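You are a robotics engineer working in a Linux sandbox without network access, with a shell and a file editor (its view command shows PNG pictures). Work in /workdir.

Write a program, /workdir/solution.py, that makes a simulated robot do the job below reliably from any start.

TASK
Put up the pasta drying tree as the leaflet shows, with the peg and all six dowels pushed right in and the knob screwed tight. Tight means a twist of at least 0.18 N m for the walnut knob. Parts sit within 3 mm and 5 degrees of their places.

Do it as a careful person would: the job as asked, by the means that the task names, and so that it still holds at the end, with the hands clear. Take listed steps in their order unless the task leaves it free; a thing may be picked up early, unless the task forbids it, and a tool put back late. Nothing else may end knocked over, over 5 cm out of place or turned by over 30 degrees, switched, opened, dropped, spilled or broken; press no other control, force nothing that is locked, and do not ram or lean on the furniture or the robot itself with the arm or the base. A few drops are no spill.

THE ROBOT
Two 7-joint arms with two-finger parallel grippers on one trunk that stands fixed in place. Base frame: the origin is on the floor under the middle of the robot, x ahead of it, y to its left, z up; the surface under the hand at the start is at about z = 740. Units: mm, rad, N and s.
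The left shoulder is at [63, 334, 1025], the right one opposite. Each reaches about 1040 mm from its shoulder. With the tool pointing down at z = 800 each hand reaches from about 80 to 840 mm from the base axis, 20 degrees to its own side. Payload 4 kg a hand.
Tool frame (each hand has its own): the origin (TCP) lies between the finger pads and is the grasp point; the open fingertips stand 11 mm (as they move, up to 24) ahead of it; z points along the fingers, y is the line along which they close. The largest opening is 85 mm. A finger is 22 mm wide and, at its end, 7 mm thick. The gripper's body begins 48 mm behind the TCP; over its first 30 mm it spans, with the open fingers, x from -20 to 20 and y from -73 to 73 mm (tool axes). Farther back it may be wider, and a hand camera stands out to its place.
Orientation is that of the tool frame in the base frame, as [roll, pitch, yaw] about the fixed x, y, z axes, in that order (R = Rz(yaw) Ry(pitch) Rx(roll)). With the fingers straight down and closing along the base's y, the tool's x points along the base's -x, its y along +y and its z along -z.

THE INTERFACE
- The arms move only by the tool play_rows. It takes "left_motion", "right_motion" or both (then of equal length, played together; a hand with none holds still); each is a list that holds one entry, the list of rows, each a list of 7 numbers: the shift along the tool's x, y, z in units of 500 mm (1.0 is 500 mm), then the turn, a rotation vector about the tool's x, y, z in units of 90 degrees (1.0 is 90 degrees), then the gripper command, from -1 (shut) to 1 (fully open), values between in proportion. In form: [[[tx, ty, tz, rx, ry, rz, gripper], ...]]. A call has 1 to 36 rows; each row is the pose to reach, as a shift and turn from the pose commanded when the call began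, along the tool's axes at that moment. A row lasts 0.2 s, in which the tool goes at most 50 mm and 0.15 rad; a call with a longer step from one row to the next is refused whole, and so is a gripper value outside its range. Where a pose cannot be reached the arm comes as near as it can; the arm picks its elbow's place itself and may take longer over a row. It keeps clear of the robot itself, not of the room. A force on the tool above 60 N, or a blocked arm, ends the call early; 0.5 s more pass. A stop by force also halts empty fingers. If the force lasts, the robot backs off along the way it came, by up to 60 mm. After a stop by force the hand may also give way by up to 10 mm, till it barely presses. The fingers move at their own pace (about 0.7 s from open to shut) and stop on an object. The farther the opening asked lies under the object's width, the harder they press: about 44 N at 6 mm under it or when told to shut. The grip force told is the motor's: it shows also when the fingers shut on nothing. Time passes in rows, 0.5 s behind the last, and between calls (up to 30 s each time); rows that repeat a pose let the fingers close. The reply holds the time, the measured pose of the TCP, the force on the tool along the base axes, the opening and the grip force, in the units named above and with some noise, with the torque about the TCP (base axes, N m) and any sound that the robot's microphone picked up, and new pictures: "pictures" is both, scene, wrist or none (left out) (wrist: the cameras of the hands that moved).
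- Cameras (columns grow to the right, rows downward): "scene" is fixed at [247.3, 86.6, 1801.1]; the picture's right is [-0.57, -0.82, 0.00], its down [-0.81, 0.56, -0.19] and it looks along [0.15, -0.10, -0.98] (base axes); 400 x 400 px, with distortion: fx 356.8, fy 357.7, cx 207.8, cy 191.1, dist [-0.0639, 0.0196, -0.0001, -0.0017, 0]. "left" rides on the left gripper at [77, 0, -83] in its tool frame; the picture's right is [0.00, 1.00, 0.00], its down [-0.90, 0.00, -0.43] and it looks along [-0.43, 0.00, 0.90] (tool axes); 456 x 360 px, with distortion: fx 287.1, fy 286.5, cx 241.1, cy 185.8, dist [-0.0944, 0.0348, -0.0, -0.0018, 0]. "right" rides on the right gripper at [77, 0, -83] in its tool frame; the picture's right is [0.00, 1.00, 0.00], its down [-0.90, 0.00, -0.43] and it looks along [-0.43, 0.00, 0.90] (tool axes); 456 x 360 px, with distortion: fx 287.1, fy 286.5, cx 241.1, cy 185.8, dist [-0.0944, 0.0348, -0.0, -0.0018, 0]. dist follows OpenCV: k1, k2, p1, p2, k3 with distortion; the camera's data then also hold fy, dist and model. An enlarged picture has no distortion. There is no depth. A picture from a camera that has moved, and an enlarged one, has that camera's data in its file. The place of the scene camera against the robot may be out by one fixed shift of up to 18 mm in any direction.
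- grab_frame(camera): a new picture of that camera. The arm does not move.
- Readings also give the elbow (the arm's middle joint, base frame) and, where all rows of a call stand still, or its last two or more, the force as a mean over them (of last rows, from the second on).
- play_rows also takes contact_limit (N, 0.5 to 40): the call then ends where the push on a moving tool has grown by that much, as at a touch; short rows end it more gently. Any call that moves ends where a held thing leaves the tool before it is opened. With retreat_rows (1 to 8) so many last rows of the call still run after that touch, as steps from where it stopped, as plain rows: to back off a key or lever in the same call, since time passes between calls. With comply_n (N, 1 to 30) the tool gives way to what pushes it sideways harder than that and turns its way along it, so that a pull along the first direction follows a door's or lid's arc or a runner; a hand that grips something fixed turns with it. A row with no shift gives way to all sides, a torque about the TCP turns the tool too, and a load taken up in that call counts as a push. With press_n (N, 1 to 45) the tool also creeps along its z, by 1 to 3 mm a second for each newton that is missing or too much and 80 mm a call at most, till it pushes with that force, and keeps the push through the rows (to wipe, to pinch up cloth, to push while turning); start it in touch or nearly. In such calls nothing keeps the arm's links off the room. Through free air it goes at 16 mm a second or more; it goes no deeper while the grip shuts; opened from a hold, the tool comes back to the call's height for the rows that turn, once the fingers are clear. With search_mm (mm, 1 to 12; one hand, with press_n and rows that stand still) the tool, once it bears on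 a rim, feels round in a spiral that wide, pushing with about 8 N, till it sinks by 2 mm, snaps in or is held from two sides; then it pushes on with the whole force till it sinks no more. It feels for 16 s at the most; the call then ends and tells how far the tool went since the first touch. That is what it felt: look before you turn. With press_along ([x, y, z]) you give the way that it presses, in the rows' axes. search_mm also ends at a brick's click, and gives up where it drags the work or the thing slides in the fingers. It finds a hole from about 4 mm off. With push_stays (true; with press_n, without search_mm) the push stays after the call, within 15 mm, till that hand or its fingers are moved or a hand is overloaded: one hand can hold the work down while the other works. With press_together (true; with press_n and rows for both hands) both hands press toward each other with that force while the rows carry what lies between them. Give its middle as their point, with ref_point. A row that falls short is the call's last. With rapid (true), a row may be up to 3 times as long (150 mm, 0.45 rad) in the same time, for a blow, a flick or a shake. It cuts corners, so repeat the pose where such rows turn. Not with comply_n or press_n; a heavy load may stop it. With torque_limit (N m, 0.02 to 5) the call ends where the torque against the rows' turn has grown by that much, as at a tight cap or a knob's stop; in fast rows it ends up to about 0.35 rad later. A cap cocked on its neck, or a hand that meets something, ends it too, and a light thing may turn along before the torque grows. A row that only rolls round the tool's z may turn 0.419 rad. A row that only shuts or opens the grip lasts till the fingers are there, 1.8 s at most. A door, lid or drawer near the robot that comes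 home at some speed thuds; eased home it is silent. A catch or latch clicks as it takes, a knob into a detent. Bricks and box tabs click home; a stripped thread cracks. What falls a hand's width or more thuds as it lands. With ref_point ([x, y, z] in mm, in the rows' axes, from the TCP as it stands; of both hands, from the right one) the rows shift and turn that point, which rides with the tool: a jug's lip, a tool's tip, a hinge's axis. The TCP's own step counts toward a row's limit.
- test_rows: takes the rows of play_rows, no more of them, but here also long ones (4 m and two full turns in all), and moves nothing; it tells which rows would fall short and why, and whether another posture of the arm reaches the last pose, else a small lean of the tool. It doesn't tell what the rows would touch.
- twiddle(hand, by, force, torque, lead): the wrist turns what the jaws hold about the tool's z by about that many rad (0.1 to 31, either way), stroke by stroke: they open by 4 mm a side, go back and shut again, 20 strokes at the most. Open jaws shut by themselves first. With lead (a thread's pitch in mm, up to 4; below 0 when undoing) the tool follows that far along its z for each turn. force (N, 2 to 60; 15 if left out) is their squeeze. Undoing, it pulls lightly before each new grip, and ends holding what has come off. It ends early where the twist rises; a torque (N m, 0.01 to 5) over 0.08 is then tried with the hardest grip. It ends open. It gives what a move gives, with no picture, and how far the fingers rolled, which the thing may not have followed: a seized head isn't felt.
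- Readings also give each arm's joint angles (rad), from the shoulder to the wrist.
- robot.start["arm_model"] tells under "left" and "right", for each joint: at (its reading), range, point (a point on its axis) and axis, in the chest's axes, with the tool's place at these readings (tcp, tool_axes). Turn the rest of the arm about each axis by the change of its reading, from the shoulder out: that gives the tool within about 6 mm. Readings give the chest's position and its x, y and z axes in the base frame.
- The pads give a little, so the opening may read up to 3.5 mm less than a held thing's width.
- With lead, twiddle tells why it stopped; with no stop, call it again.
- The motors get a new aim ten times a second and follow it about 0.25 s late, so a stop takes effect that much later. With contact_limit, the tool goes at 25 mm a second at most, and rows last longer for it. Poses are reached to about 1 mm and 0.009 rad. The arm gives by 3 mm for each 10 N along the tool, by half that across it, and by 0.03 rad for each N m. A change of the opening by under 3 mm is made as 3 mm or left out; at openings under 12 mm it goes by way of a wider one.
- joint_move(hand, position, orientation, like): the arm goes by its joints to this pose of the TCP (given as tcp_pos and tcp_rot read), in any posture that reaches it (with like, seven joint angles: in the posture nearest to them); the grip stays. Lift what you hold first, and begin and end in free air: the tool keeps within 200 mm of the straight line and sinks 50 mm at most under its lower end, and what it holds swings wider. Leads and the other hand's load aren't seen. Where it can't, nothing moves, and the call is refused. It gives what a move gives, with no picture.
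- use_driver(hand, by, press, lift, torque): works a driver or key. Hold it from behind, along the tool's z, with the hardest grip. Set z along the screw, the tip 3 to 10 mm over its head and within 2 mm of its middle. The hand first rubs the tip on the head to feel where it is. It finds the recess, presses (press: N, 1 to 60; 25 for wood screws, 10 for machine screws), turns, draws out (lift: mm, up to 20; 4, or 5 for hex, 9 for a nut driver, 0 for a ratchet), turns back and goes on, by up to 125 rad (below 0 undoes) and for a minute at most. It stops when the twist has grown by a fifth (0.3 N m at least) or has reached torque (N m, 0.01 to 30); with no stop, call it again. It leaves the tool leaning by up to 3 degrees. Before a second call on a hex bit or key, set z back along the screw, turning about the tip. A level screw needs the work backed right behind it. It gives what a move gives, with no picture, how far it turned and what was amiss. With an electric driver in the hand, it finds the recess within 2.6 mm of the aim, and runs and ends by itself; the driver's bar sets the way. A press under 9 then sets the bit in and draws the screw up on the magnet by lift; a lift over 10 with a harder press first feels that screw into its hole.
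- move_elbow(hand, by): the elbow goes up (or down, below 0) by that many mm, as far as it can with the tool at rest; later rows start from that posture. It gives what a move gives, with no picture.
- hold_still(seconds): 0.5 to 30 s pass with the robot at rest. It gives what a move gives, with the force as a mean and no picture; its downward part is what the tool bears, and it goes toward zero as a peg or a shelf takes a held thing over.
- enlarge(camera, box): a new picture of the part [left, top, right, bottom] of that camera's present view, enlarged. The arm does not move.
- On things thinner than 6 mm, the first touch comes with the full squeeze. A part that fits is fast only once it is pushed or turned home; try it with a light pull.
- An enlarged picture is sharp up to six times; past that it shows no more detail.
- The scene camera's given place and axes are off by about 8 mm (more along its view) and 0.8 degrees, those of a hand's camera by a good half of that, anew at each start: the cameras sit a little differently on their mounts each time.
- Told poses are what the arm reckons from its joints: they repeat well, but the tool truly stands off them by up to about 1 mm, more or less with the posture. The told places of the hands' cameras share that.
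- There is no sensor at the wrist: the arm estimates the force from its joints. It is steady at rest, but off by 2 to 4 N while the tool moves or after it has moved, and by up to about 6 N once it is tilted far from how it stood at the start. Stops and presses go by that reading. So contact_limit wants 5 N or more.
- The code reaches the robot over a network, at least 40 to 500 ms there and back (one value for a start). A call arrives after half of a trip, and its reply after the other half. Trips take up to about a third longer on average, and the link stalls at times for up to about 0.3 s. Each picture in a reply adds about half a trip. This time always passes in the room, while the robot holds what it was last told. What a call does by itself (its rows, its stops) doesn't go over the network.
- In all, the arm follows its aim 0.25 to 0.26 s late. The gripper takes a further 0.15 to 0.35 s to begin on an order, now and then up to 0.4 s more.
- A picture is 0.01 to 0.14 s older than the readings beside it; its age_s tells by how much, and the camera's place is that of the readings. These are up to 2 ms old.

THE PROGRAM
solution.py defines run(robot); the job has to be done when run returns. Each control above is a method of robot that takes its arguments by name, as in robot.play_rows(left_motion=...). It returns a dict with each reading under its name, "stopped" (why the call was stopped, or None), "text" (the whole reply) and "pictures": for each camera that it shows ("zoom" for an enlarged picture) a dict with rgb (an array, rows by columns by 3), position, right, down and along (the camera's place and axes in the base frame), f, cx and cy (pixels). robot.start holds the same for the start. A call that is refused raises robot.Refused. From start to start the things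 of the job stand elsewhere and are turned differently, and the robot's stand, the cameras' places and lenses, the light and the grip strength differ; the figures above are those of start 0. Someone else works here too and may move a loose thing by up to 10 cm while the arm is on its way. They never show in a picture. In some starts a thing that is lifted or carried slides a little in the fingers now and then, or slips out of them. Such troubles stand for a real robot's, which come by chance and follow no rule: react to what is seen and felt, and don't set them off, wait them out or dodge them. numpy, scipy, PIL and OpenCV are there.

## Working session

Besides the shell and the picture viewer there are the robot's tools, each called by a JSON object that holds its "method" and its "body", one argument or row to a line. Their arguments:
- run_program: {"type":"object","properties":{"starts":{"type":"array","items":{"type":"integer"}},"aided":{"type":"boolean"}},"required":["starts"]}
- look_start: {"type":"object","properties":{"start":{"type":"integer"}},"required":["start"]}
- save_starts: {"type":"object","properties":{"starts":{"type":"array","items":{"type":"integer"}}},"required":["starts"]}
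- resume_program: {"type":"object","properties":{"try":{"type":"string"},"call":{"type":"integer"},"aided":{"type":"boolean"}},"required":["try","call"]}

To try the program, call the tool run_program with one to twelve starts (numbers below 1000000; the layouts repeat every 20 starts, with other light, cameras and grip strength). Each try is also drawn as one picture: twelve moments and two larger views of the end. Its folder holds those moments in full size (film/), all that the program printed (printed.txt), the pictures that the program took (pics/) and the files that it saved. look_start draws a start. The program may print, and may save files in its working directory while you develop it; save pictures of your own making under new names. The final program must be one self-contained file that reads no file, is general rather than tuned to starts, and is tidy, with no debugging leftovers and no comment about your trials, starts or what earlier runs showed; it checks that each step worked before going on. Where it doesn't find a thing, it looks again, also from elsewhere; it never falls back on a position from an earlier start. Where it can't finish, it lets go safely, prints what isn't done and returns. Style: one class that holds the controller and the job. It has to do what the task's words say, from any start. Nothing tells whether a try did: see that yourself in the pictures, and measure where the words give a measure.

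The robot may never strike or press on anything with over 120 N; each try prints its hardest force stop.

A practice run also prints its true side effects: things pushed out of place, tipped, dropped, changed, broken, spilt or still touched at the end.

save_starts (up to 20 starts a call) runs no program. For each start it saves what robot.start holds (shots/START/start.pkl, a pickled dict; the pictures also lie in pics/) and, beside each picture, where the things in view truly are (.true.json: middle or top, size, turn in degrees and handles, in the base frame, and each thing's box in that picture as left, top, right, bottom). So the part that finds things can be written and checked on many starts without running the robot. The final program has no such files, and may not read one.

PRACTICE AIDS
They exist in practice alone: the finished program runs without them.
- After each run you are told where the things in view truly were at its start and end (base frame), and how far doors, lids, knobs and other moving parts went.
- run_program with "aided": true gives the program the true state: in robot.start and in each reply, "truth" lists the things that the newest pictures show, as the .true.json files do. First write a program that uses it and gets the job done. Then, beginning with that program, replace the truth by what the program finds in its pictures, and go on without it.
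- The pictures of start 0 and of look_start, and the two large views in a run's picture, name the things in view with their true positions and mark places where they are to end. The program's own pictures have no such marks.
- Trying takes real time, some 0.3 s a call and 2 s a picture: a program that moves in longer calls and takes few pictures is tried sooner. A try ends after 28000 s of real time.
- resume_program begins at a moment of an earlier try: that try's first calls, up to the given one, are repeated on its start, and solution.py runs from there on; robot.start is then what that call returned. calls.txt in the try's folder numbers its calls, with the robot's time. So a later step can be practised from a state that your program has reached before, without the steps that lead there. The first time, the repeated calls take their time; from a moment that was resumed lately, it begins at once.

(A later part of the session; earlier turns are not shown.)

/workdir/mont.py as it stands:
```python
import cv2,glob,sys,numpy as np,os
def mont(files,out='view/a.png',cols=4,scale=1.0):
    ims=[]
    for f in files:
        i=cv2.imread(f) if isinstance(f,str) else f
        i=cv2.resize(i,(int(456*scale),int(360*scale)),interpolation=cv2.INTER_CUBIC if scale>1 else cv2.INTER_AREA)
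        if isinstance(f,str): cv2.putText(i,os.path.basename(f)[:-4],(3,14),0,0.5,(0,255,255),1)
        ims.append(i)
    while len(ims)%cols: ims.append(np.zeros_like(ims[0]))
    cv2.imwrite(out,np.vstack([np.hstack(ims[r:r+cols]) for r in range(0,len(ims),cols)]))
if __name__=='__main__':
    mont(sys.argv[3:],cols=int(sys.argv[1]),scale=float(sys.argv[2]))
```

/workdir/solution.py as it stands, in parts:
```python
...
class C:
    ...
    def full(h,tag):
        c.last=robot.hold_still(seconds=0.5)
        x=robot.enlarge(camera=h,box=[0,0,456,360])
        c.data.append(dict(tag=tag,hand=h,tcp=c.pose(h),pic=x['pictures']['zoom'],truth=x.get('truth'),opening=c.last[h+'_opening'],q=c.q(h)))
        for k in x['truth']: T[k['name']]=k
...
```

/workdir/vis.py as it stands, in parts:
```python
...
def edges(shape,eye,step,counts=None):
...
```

View /workdir/view/a.png

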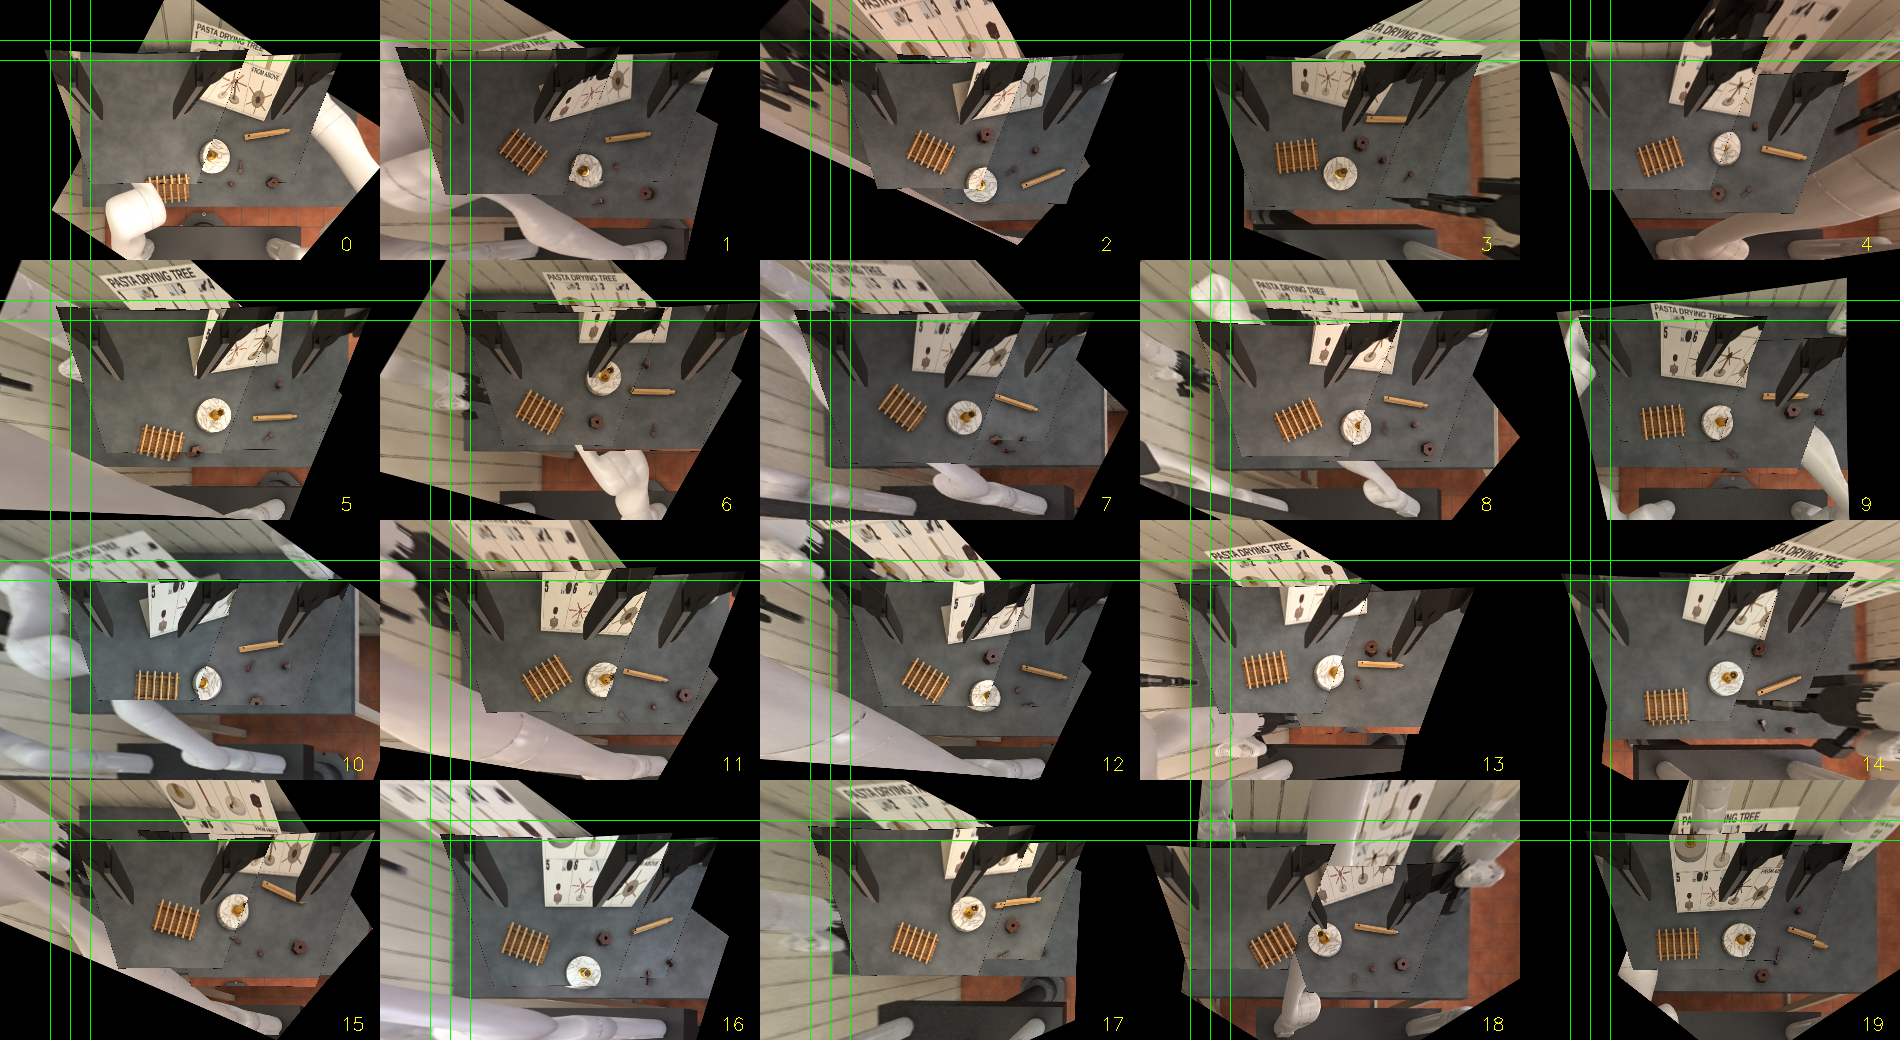

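```bash
cd /workdir
mkdir -p src; cat > src/a_geom.py <<'EOF'
"""Puts up the pasta drying tree: post, peg, head, knob and six dowels, in the leaflet's order.

Poses are 4 x 4 matrices in the base frame; lengths are in mm. Parts are found by colour and then
measured by fitting the edges of their models to enlarged pictures of the hand cameras.
"""
from types import SimpleNamespace as Record

import cv2
import numpy as np
from scipy.optimize import least_squares
from scipy.spatial import cKDTree
from scipy.spatial.transform import Rotation

# ---------------------------------------------------------------- poses

EYE = np.eye(4)
UP = np.array([0.0, 0.0, 1.0])
norm = np.linalg.norm
inv = np.linalg.inv


def rotation(vector):
    return cv2.Rodrigues(np.asarray(vector, float))[0]


def rotvec(matrix):
    return Rotation.from_matrix(matrix[:3, :3]).as_rotvec()


def frame(origin=(0, 0, 0), axes=EYE):
    pose = np.eye(4)
    pose[:3, :3], pose[:3, 3] = axes[:3, :3], origin
    return pose


def shift(x=0.0, y=0.0, z=0.0):
    return frame((x, y, z))


def turn(axis, degrees):
    return frame(axes=rotation(np.eye(3)["xyz".index(axis)] * np.radians(degrees)))


def twist(six):
    return frame(six[:3], rotation(six[3:6]))


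def moved(pose, points):
    return np.asarray(points, float) @ pose[:3, :3].T + pose[:3, 3]


def facing(heading, tilt=0.0):
    """Tool axes: fingers down, leaning towards the heading by tilt, with the camera behind them."""
    return turn("z", heading) @ turn("y", 180 - tilt)


def bearing(vector):
    return np.degrees(np.arctan2(vector[1], vector[0]))


def wrapped(degrees, period=360):
    return (degrees + period / 2) % period - period / 2


def gap(a, b):
    """Distance (mm) and angle (degrees) between two poses."""
    return norm(a[:3, 3] - b[:3, 3]), np.degrees(norm(rotvec(inv(a) @ b)))


def between(a, b, share):
    return frame(a[:3, 3] + share * (b[:3, 3] - a[:3, 3]), a[:3, :3] @ rotation(share * rotvec(inv(a) @ b)))


# ---------------------------------------------------------------- shapes


def solid(sides, profile, at=EYE, hole=False, rings=None):
    """A prism (or, with no sides, a turned body) along z. The profile lists (z, radius to the surface);
    rings are the profile's corners that show as sharp edges."""
    z, r = np.array(profile, float).T
    return Record(sides=sides, z=z, r=r, at=at, back=inv(at), hole=hole,
                  rings=range(len(z)) if rings is None else rings)


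def block(low, high, at=EYE):
    low, high = np.array(low, float), np.array(high, float)
    return solid(4, [(-1, 1), (1, 1)], at @ frame((low + high) / 2, np.diag((high - low) / 2)))


def placed(shape, pose):
    return [solid(s.sides, np.c_[s.z, s.r], pose @ s.at, s.hole, s.rings) for s in shape]


ACROSS = turn("y", 90)
FOOT = [solid(0, [(0, 80), (23.9, 80), (25.8, 78.1)], rings=[1]),
        solid(0, [(25.8, 27), (27.2, 27)], rings=[]),
        solid(6, [(25.8, 15.5), (66, 15.5)], rings=[1]),
        solid(6, [(26, 11.25), (64, 11.25), (66, 13.25), (67, 13.25)], hole=True, rings=[1, 2]),
        solid(4, [(-17, 4.8), (-15.5, 4.8), (-14, 3.4), (14, 3.4), (15.5, 4.8), (17, 4.8)],
              shift(z=47) @ ACROSS, hole=True, rings=[1, 4])]
POST = [solid(6, [(0, 9.5), (1.5, 11), (189.4, 11), (190, 10.4)]),
        solid(6, [(190, 7), (214, 7), (215.5, 5.5)]),
        solid(0, [(215.5, 2.8), (228, 2.8)], rings=[]),
        solid(4, [(-12, 4.5), (-11, 4.5), (-10.2, 3.7), (10.2, 3.7), (11, 4.5), (12, 4.5)],
              shift(z=21) @ ACROSS, hole=True, rings=[1, 2, 3, 4])]
PEG = [solid(4, [(-22, 6.8), (-20.8, 8), (-0.5, 8), (0, 7.5)], rings=[0, 1, 2]),
       solid(4, [(0, 3.25), (38.7, 3.25), (40, 1.95)], rings=[1, 2])]
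HEAD = [solid(6, [(0, 27.8), (1.2, 29), (24.8, 29), (26, 27.8)]),
        solid(6, [(-1, 8.75), (0, 8.75), (1.5, 7.25), (24.5, 7.25), (26, 8.75), (27, 8.75)],
              hole=True, rings=[1, 2, 3, 4])]
HEAD += [solid(0, [(11, 5.1), (27.8, 5.1), (29, 6.35), (30, 6.35)], shift(z=13) @ turn("z", 60 * k) @ ACROSS,
               hole=True, rings=[1, 2]) for k in range(6)]
KNOB = [solid(0, [(0, 12), (3, 12), (7.3, 14.9), (21.6, 14.9), (25.1, 13.5), (28, 8), (29, 0.1)], rings=[])]
DOWEL = [solid(0, [(-75, 4), (-74, 5), (74, 5), (75, 4)], rings=[])]
REST = [block((-60, -105, 0), (60, 105, 16))]
LEAFLET = [block((0, -210, 0), (4, 210, 297), turn("y", 27)), block((130, -210, 0), (193, 210, 100))]


def within(body, points, skin):
    local = moved(body.back, points)
    if body.sides:
        angle = np.arange(body.sides // 2) * 2 * np.pi / body.sides
        radius = np.abs(local[..., :2] @ np.array([np.cos(angle), np.sin(angle)])).max(-1)
    else:
        radius = np.hypot(local[..., 0], local[..., 1])
    z = local[..., 2]
    return (z > body.z[0] + skin) & (z < body.z[-1] - skin) & (radius < np.interp(z, body.z, body.r) - skin)


def inside(shape, points):
    found = np.any([within(s, points, 0.02) for s in shape if not s.hole], 0)
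    for body in shape:
        if body.hole and found.any():
            found[found] = ~within(body, points[found], -0.02)
    return found


def corners(body, count=96):
    """The body's rings of corners, as an array (rings, corners, 3)."""
    n = body.sides or count
    angle = (np.arange(n) + 0.5) * 2 * np.pi / n
    ring = np.c_[np.cos(angle), np.sin(angle), 0 * angle] / np.cos(np.pi / n) ** (1 if body.sides else 0.5)
    return moved(body.at, ring * body.r[:, None, None] + UP * body.z[:, None, None])


def extent(shape):
    return np.vstack([corners(s, 16).reshape(-1, 3) for s in shape if not s.hole])


def spaced(starts, ends, step):
    """Evenly spaced points on a set of segments, with their directions."""
    length = norm(ends - starts, axis=1)
    total = np.cumsum(length)
    along = np.arange(step / 2, total[-1], step)
    k = np.searchsorted(total, along)
    direction = (ends - starts)[k] / length[k, None]
    return ends[k] - direction * (total[k] - along)[:, None], direction


def outline(shape, camera, step):
    """Points and directions on all edges of a placed shape that the camera could see."""
    starts, ends = [], []
    for body in shape:
        rings = corners(body)
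        loops = [rings[k] for k in body.rings]
        if body.sides and not body.hole:
            starts.append(rings[:-1].reshape(-1, 3))
            ends.append(rings[1:].reshape(-1, 3))
        elif not body.hole:
            points = rings.reshape(-1, 3)
            local = moved(inv(camera), points)
            flat = 1000 * local[:, :2] / np.maximum(local[:, 2:], 5)
            loops.append(points[cv2.convexHull(flat.astype(np.float32), returnPoints=False)[:, 0]])
        starts += loops
        ends += [np.roll(loop, 1, 0) for loop in loops]
    return spaced(np.vstack(starts), np.vstack(ends), step)


def surface(shape, step=7.0):
    """A cloud of points on the outside of a placed shape."""
    cloud = []
    for body in shape:
        if not body.hole:
            rings = corners(body, 48)
            rings = np.concatenate([0 * rings[:1] + rings[0].mean(0), rings, 0 * rings[:1] + rings[-1].mean(0)])
            for a, b in zip(rings[:-1], rings[1:]):
                for share in np.linspace(0, 1, int(norm(b - a, axis=1).max() / step) + 2):
                    loop = a + share * (b - a)
                    cloud.append(spaced(loop, np.roll(loop, 1, 0), step)[0])
    return np.vstack(cloud)


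# ---------------------------------------------------------------- the robot's own shape

SIDE = {"left": 1, "right": -1}
JOINT_SIGNS = {"left": np.array([-1, 1, 1, 1, 1, 1, 1]), "right": np.array([1, 1, -1, 1, -1, 1, -1])}
JOINT_RANGE = np.array([3.054, 2.199, 3.054, 2.53, 3.054, 2.042, 3.054])
UPPER_ARM, FOREARM, HAND = 420.8, 314.3, 309.5


def shoulder(hand):
    return np.array([60.0, 335.0 * SIDE[hand], 1025.0])


def forward(hand, joints):
    """The tool's pose, the elbow and the wrist at these joint angles."""
    angle, axes, points = joints * JOINT_SIGNS[hand], np.eye(3), [shoulder(hand)]
    for k, length in enumerate((UPPER_ARM, FOREARM, HAND)):
        axes = axes @ rotation((0, 0, angle[2 * k])) @ rotation((0, angle[2 * k + 1], 0))
        points.append(points[-1] + length * axes[:, 2])
    return frame(points[3], axes @ rotation((0, 0, angle[6] + np.pi))), points[1], points[2]


def inverse(hand, pose, swivel):
    """Joint angles for a tool pose, with the elbow swung outwards by swivel degrees; None if out of reach."""
    span = pose[:3, 3] - HAND * pose[:3, 2] - shoulder(hand)
    reach = norm(span)
    if not 250 < reach < UPPER_ARM + FOREARM - 4:
        return None
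    line = span / reach
    along = (UPPER_ARM ** 2 - FOREARM ** 2 + reach ** 2) / (2 * reach)
    rise = rotation(-line * SIDE[hand] * np.radians(swivel)) @ (UP - line * line[2])
    elbow = along * line + np.sqrt(UPPER_ARM ** 2 - along ** 2) * rise / norm(rise)
    angles, axes = [], np.eye(3)
    for link in (elbow, span - elbow, pose[:3, 2]):
        x, y, z = axes.T @ link
        angles += [np.arctan2(y, x), np.arctan2(np.hypot(x, y), z)]
        axes = axes @ rotation((0, 0, angles[-2])) @ rotation((0, angles[-1], 0))
    return np.r_[angles, np.radians(bearing(-axes.T @ pose[:3, 0]))] * JOINT_SIGNS[hand]


def fingertip(opening):
    """How far the fingertips stand ahead of the TCP."""
    return np.sqrt(57.15 ** 2 - (opening / 2 - 5.1) ** 2) - 32.0


def fingers(opening):
    """Blocks round the fingers and their links, in the tool frame."""
    y, tip = opening / 2, fingertip(opening)
    lean = np.degrees(np.arcsin((y - 5.1) / 57.15))
    one = [block((-11.8, y, tip - 39), (11.8, y + 8.5, tip + 0.8)),
           block((-14.5, y + 2, tip - 56), (14.5, y + 15, tip - 16)),
           block((-14.5, y + 8, tip - 62), (14.5, y + 34, tip - 40)),
           block((-20.5, -7, -60), (20.5, 7, 7), shift(0, y + 7.6, tip - 44) @ turn("x", -lean)),
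           block((-14.5, y + 20, -75), (14.5, 78, tip - 45))]
    return one + placed(one, turn("z", 180))


def hand_balls(opening):
    """Balls (x, y, z, radius) round the hand, in the tool frame."""
    y, tip = opening / 2, fingertip(opening)
    half = [(x, y + 4, tip - z, 5.5) for x in (-6, 6) for z in (5.5, 14)]
    half += [(0, y + 9, tip - 27, 13), (0, y + 10, tip - 44, 19), (0, y + 22, tip - 52, 16),
             (0, 42 + y / 4, -56, 19), (0, 20, -68, 22), (60, 25, -145, 27)]
    middle = [(0, 0, z, 42) for z in range(-115, -290, -32)]
    middle += [(-40, 0, -88, 21), (-40, 0, -108, 21), (85, 0, -95, 24), (55, 0, -112, 15)]
    return np.vstack([half, np.array(half) * [1, -1, 1, 1], middle])


def ball_chain(a, b, radius):
    count = int(norm(np.subtract(b, a)) / radius) + 2
    return np.c_[np.linspace(a, b, count), np.full(count, float(radius))]


def ball_gap(a, b):
    return (norm(a[:, None, :3] - b[:, :3], axis=2) - a[:, 3:] - b[:, 3]).min()


# ---------------------------------------------------------------- pictures

WIDTH, HEIGHT = 456, 360
RAY_STEPS = np.r_[0.0, 0.3 * 1.25 ** np.arange(20), np.arange(26, 190, 5)]


def pixels(view, points):
    local = moved(inv(view.camera), points)
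    return local[..., :2] / np.maximum(local[..., 2:], 5) * view.f + view.centre


def on_level(view, uv, z):
    """Where the rays through these pixels meet the level z."""
    flat = (np.asarray(uv, float) - view.centre) / view.f
    rays = np.concatenate([flat, np.ones_like(flat[..., :1])], -1) @ view.camera[:3, :3].T
    return view.camera[:3, 3] + rays * (z - view.camera[2, 3]) / np.minimum(rays[..., 2:], -0.05)


def silhouette(view, shape):
    mask = np.zeros((HEIGHT, WIDTH), np.uint8)
    for body in shape:
        if not body.hole:
            uv = np.clip(pixels(view, corners(body, 24).reshape(-1, 3)), -5000, 5000)
            cv2.fillConvexPoly(mask, cv2.convexHull(uv.round().astype(np.int32)), 1)
    return mask


def grown(mask, size):
    return cv2.dilate(mask.astype(np.uint8), cv2.getStructuringElement(cv2.MORPH_ELLIPSE, (size, size))) > 0


def tones(rgb):
    """Redness, yellowness and lightness of each pixel, on a log scale."""
    log = np.log(cv2.GaussianBlur(rgb.astype(np.float32), (0, 0), 1.0) + 6)
    return np.dstack([log[..., 0] - log[..., 1], log[..., 1] - log[..., 2], log[..., 1]])


def materials(view):
    """Masks of the materials in a picture, told by their colours against that of the table."""
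    red, yellow, light = np.moveaxis(view.tones, 2, 0)
    wood = (red > 0.11) & (yellow > 0.17) & (yellow > 0.6 * red)
    masks = {"beech": wood & (yellow > 1.28 * red) & (light > -0.1), "wood": wood,
             "walnut": (red > 0.07) & (yellow < 0.6 * red) & (light < 0.4),
             "marble": (light > 0.42) & (red < 0.13) & (yellow < 0.17),
             "table": (abs(red) < 0.06) & (abs(yellow) < 0.08) & (light < 0.42) & (light > -0.8)}
    return {name: mask & ~view.blind for name, mask in masks.items()}


def blobs(view, mask, level):
    """The patches of a mask, with their holes filled, measured as if they lay at this level."""
    mask = cv2.morphologyEx(mask.astype(np.uint8), cv2.MORPH_OPEN, np.ones((2, 2), np.uint8), anchor=(0, 0))
    mask = cv2.morphologyEx(mask, cv2.MORPH_CLOSE, np.ones((3, 3), np.uint8))
    rim = grown(np.pad(view.blind[1:-1, 1:-1], 1, constant_values=True), 5)
    found = []
    for contour in cv2.findContours(mask, cv2.RETR_EXTERNAL, cv2.CHAIN_APPROX_NONE)[0]:
        if len(contour) >= 16:
            uv = contour[:, 0]
            edge = on_level(view, uv, level)[:, :2].astype(np.float32)
            m = cv2.moments(edge)
            if m["m00"] > 120:
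                size = cv2.minAreaRect(edge)[1]
                found.append(Record(middle=np.array([m["m10"] / m["m00"], m["m01"] / m["m00"], level]),
                                    heading=np.degrees(np.arctan2(2 * m["mu11"], m["mu20"] - m["mu02"]) / 2),
                                    area=m["m00"], length=max(size), width=min(size), edge=edge, contour=contour,
                                    whole=not rim[uv[:, 1], uv[:, 0]].any()))
    return found


def edge_peaks(view, uv, normals, reach):
    """Offsets along the normals, and strengths (0 to 1), of the colour edges near these pixels."""
    offsets = np.arange(-reach - 2, reach + 2.01, 0.5)
    tangents = normals[:, ::-1] * [1, -1]
    grid = (uv[:, None, None] + normals[:, None, None] * offsets[:, None, None]
            + tangents[:, None, None] * np.array([-2, 0, 2])[:, None]).reshape(len(uv), -1, 2).astype(np.float32)
    colours = cv2.remap(view.smooth, grid[..., 0], grid[..., 1], cv2.INTER_CUBIC, borderMode=cv2.BORDER_REPLICATE)
    colours = colours.reshape(len(uv), len(offsets), 3, 3).mean(2)
    slope = norm(colours[:, 2:] - colours[:, :-2], axis=2)
    before, here, after = slope[:, :-2], slope[:, 1:-1], slope[:, 2:]
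    strength = np.where((here > before) & (here >= after), here, 0)
    place = offsets[2:-2] + 0.25 * (before - after) / np.minimum(before - 2 * here + after, -1e-6)
    best = np.argsort(-strength, 1)[:, :3 + int(reach / 5)]
    strength = np.take_along_axis(strength, best, 1)
    return np.take_along_axis(place, best, 1), strength ** 2 / (strength ** 2 + 16)


def seen_edges(view, shape, others):
    """The visible edge points of a placed shape, their pixels and their normals in the picture."""
    eye = view.camera[:3, 3]
    depth = norm(extent(shape) - eye, axis=1).mean()
    points, directions = outline(shape, view.camera, 4 * depth / view.f)
    uv = pixels(view, points)
    keep = ((uv > 5) & (uv < [WIDTH - 6, HEIGHT - 6])).all(1)
    for blocker in [shape, view.fingers, *others]:
        rays = (eye - points[keep]) / norm(eye - points[keep], axis=1)[:, None]
        keep[keep] = ~inside(blocker, points[keep, None] + rays[:, None] * RAY_STEPS[:, None]).any(1)
    tangents = pixels(view, points[keep] + 0.1 * directions[keep]) - uv[keep]
    return points[keep], uv[keep], tangents[:, ::-1] * [1, -1] / (norm(tangents, axis=1)[:, None] + 1e-9)


def fit(shape, views, start, spread, pivot, others=()):
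    """Refines the pose of a shape from its edges. spread gives the doubt in the start pose, as shifts and
    turns in the frame pivot. The score is the share of the model's visible edges that the pictures confirm."""
    spread, x = np.array(spread, float), np.zeros(6)
    draws = np.random.default_rng(0).normal(size=(400, 6)) * np.linspace(0, 1.3, 400)[:, None]

    def change(x):
        return pivot @ twist(x * spread) @ inv(pivot)

    def matches(delta, blur):
        error = offset - (delta @ slopes.T)[..., None]
        return strength * np.exp(-0.5 * (error / blur) ** 2)

    def settle(delta, blurs):
        for blur in blurs:
            weights = matches(delta, blur)
            rows, best = np.arange(len(weights)), weights.argmax(1)
            weighted = slopes.T * weights[rows, best] / (8 * blur ** 2)
            delta = np.linalg.solve(weighted @ slopes + np.eye(6), weighted @ offset[rows, best] - x)
        return delta

    for stage in range(3):
        slopes, samples = [], []
        for view in views:
            points, uv, normals = seen_edges(view, placed(shape, change(x) @ start), others)
            if len(points):
                nudged = [pixels(view, moved(change(x + 1e-3 * d) @ inv(change(x)), points)) for d in np.eye(6)]
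                slopes.append(1e3 * ((np.array(nudged) - uv) * normals).sum(2).T)
                samples.append((view, uv, normals))
        if sum(map(len, slopes)) < 20:
            return Record(pose=start, score=0.0, support=-1e3)
        slopes = np.vstack(slopes)
        reach = np.clip(2.5 * np.percentile(norm(slopes, axis=1), 80), 5, 60) if stage == 0 else 5
        offset, strength = (np.vstack(a) for a in zip(*[edge_peaks(*s, reach) for s in samples]))
        if stage == 0:
            order = np.argsort(-matches(draws, reach / 8).max(2).sum(1))[:6]
            tries = [settle(d, np.geomspace(max(reach / 6, 1.5), 1, 14)) for d in draws[order]]
            delta = max(tries, key=lambda d: matches(d, 1.0).max(1).sum() - 2 * d @ d)
        else:
            delta = settle(np.zeros(6), np.geomspace(2.0 / stage, 0.7, 10))
        x = x + delta
    agreement = matches(delta, 0.8).max(1)
    return Record(pose=change(x) @ start, score=agreement.mean(), support=(agreement - 0.4).sum())
EOF
cat > t1.py <<'EOF'
import pickle,time,sys
exec(open('src/a_geom.py').read())
from mont import mont
np.set_printoptions(precision=2,suppress=True,linewidth=200)
MOUNT=frame([77,0,-83],Rotation.from_matrix(np.array([[0,1,0],[-0.9028,0,-0.43],[-0.43,0,0.9028]]).T).as_matrix())
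def mkview(d,mount=MOUNT,ref=None):
    p=d['pic']; v=Record(camera=d['tcp']@mount,f=p['f'],centre=np.array([p['cx'],p['cy']]),rgb=p['rgb'],tool=d['tcp'],smooth=cv2.GaussianBlur(p['rgb'].astype(np.float32),(0,0),0.7),fingers=placed(fingers(d['opening']),d['tcp']))
    v.blind=grown(silhouette(v,v.fingers),9); t=tones(p['rgb']); v.ref=np.median(t[~v.blind],0) if ref is None else ref; v.tones=t-v.ref
    return v
def overlay(v,shapes,others=()):
    im=cv2.resize(v.rgb[...,::-1],None,fx=2,fy=2,interpolation=cv2.INTER_CUBIC)
    for s in shapes:
        for u in seen_edges(v,s,others)[1]: cv2.circle(im,tuple(((u*2+.5)*16).astype(int)),18,(0,255,0),-1,cv2.LINE_AA,4)
    return im
if __name__=='__main__':
    ims=[]
    for s in (3,6,13,16):
        D=pickle.load(open(f'runs/007_start{s}/data.pkl','rb'))
        v=mkview(D[2]); M=materials(v)
        im=v.rgb[...,::-1].copy()
        for k,c in dict(wood=(0,120,255),beech=(0,255,255),walnut=(0,0,255),marble=(255,255,255),table=(90,40,0)).items(): im[M[k]]=c
        im[v.blind]=im[v.blind]//2+np.array([0,60,0],'uint8'); ims.append(im)
        for k in ('walnut','wood','marble'):
            print(s,k,[(b.middle[:2].round(),round(b.length),round(b.width),round(b.area),b.whole) for b in blobs(v,M[k],752)])
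    import json
    j=json.load(open('runs/004_start0/pics/007_left.json')); rgb=cv2.imread('runs/004_start0/pics/007_left.png')[...,::-1]
    rgb=cv2.undistort(rgb,np.array([[j['f'],0,j['cx']],[0,j['fy'],j['cy']],[0,0,1]]),np.array(j['dist']))
    v=mkview(dict(pic=dict(j,rgb=rgb),tcp=EYE,opening=10.6)); im=v.rgb[...,::-1].copy()*1; im[silhouette(v,v.fingers)>0,1]+=60; ims.append(im)
    D=pickle.load(open('runs/005_start7/data.pkl','rb'))
    HE=MOUNT@twist(np.array([2.379,-0.203,-3.404,-0.00365,-0.0001,-0.0007]))
    v=mkview(D[19],HE); im=v.rgb[...,::-1].copy(); im[silhouette(v,v.fingers)>0,1]+=60; ims.append(im)
    mont(ims,cols=3,scale=1.1)
EOF
python3 t1.py | sed 's/array//g'
```

```text
3 walnut [(([825., -75.]), 14, 12, 144, True), (([575., -54.]), 76, 64, 3860, True), (([ 492., -165.]), 34, 33, 893, True), (([ 418., -288.]), 67, 22, 962, True), (([240., 128.]), 221, 41, 4819, False), (([233., -38.]), 62, 37, 1469, False), (([ 239., -270.]), 295, 44, 12379, False)]
3 wood [(([843., -66.]), 32, 24, 286, False), (([826.,  36.]), 46, 12, 270, False), (([815., -78.]), 60, 36, 562, True), (([ 697., -156.]), 168, 34, 5368, False), (([510., 236.]), 162, 156, 21181, False), (([425.,  62.]), 56, 55, 2099, True), (([234., 202.]), 121, 37, 3569, False), (([230., 113.]), 29, 15, 181, False), (([232.,  67.]), 46, 34, 464, False)]
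3 marble [(([805.,   8.]), 345, 127, 25030, False), (([420.,  57.]), 169, 167, 22133, True)]
6 walnut [(([ 780., -276.]), 38, 8, 177, False), (([481., -23.]), 71, 65, 3559, True), (([ 444., -319.]), 65, 25, 956, True), (([285., -33.]), 40, 13, 227, True), (([227., 245.]), 27, 14, 184, False), (([234., -48.]), 53, 38, 1327, False), (([ 299., -104.]), 716, 143, 73086, False)]
6 wood [(([711., -61.]), 69, 57, 2821, True), (([ 638., -212.]), 30, 27, 713, False), (([ 634., -400.]), 56, 28, 923, False), (([529., 237.]), 224, 159, 25396, False), (([340.,   3.]), 33, 21, 263, True), (([ 330., -273.]), 16, 15, 134, True), (([ 331., -229.]), 23, 23, 340, True), (([ 339., -397.]), 60, 40, 910, True), (([336., 188.]), 86, 44, 2149, True), (([326., 260.]), 37, 34, 576, False), (([331.,  90.]), 76, 47, 1618, True), (([ 296., -328.]), 26, 14, 161, True), (([ 290., -409.]), 36, 13, 210, False), (([297.,  33.]), 35, 14, 242, True), (([269., 175.]), 161, 99, 6645, False), (([235., 107.]), 29, 19, 212, False), (([ 226., -186.]), 26, 22, 290, False), (([ 224., -219.]), 38, 16, 242, False), (([ 234., -381.]), 64, 53, 1490, False)]
6 marble [(([704., -63.]), 168, 166, 22070, True)]
13 walnut [(([ 626., -197.]), 39, 33, 987, True), (([ 645., -105.]), 79, 63, 3875, True), (([488., -43.]), 65, 20, 793, True), (([250., 256.]), 25, 15, 140, False), (([243., 117.]), 221, 55, 6978, False), (([236., -29.]), 45, 36, 903, False), (([ 244., -264.]), 303, 55, 15101, False)]
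13 wood [(([ 566., -137.]), 218, 29, 5305, False), (([538., 118.]), 59, 55, 2380, False), (([557., 315.]), 119, 9, 1009, False), (([ 260., -265.]), 23, 15, 179, True), (([ 256., -343.]), 39, 20, 510, True), (([239.,  71.]), 50, 42, 1185, False), (([243., 213.]), 112, 51, 4129, False), (([ 223., -311.]), 47, 25, 382, False), (([ 233., -405.]), 39, 27, 482, False)]
13 marble [(([829.,  61.]), 272, 69, 13229, False), (([521., 105.]), 162, 155, 15161, False)]
16 walnut [(([837., 170.]), 52, 18, 462, False), (([770., -38.]), 14, 13, 126, True), (([735., 125.]), 31, 15, 253, False), (([ 727., -151.]), 18, 13, 176, True), (([504., -63.]), 67, 65, 3321, True), (([ 386., -394.]), 42, 30, 995, True), (([ 322., -285.]), 61, 23, 883, True), (([225., 144.]), 221, 13, 2326, False), (([223., -37.]), 70, 8, 387, False), (([ 225., -270.]), 293, 13, 3482, False)]
16 wood [(([721., -41.]), 67, 12, 275, True), (([ 563., -294.]), 218, 28, 5202, False), (([468., 253.]), 186, 120, 13953, False), (([346.,  46.]), 52, 42, 969, True)]
16 marble [(([764., -53.]), 389, 202, 67807, False), (([341.,  40.]), 159, 159, 19801, True)]
```

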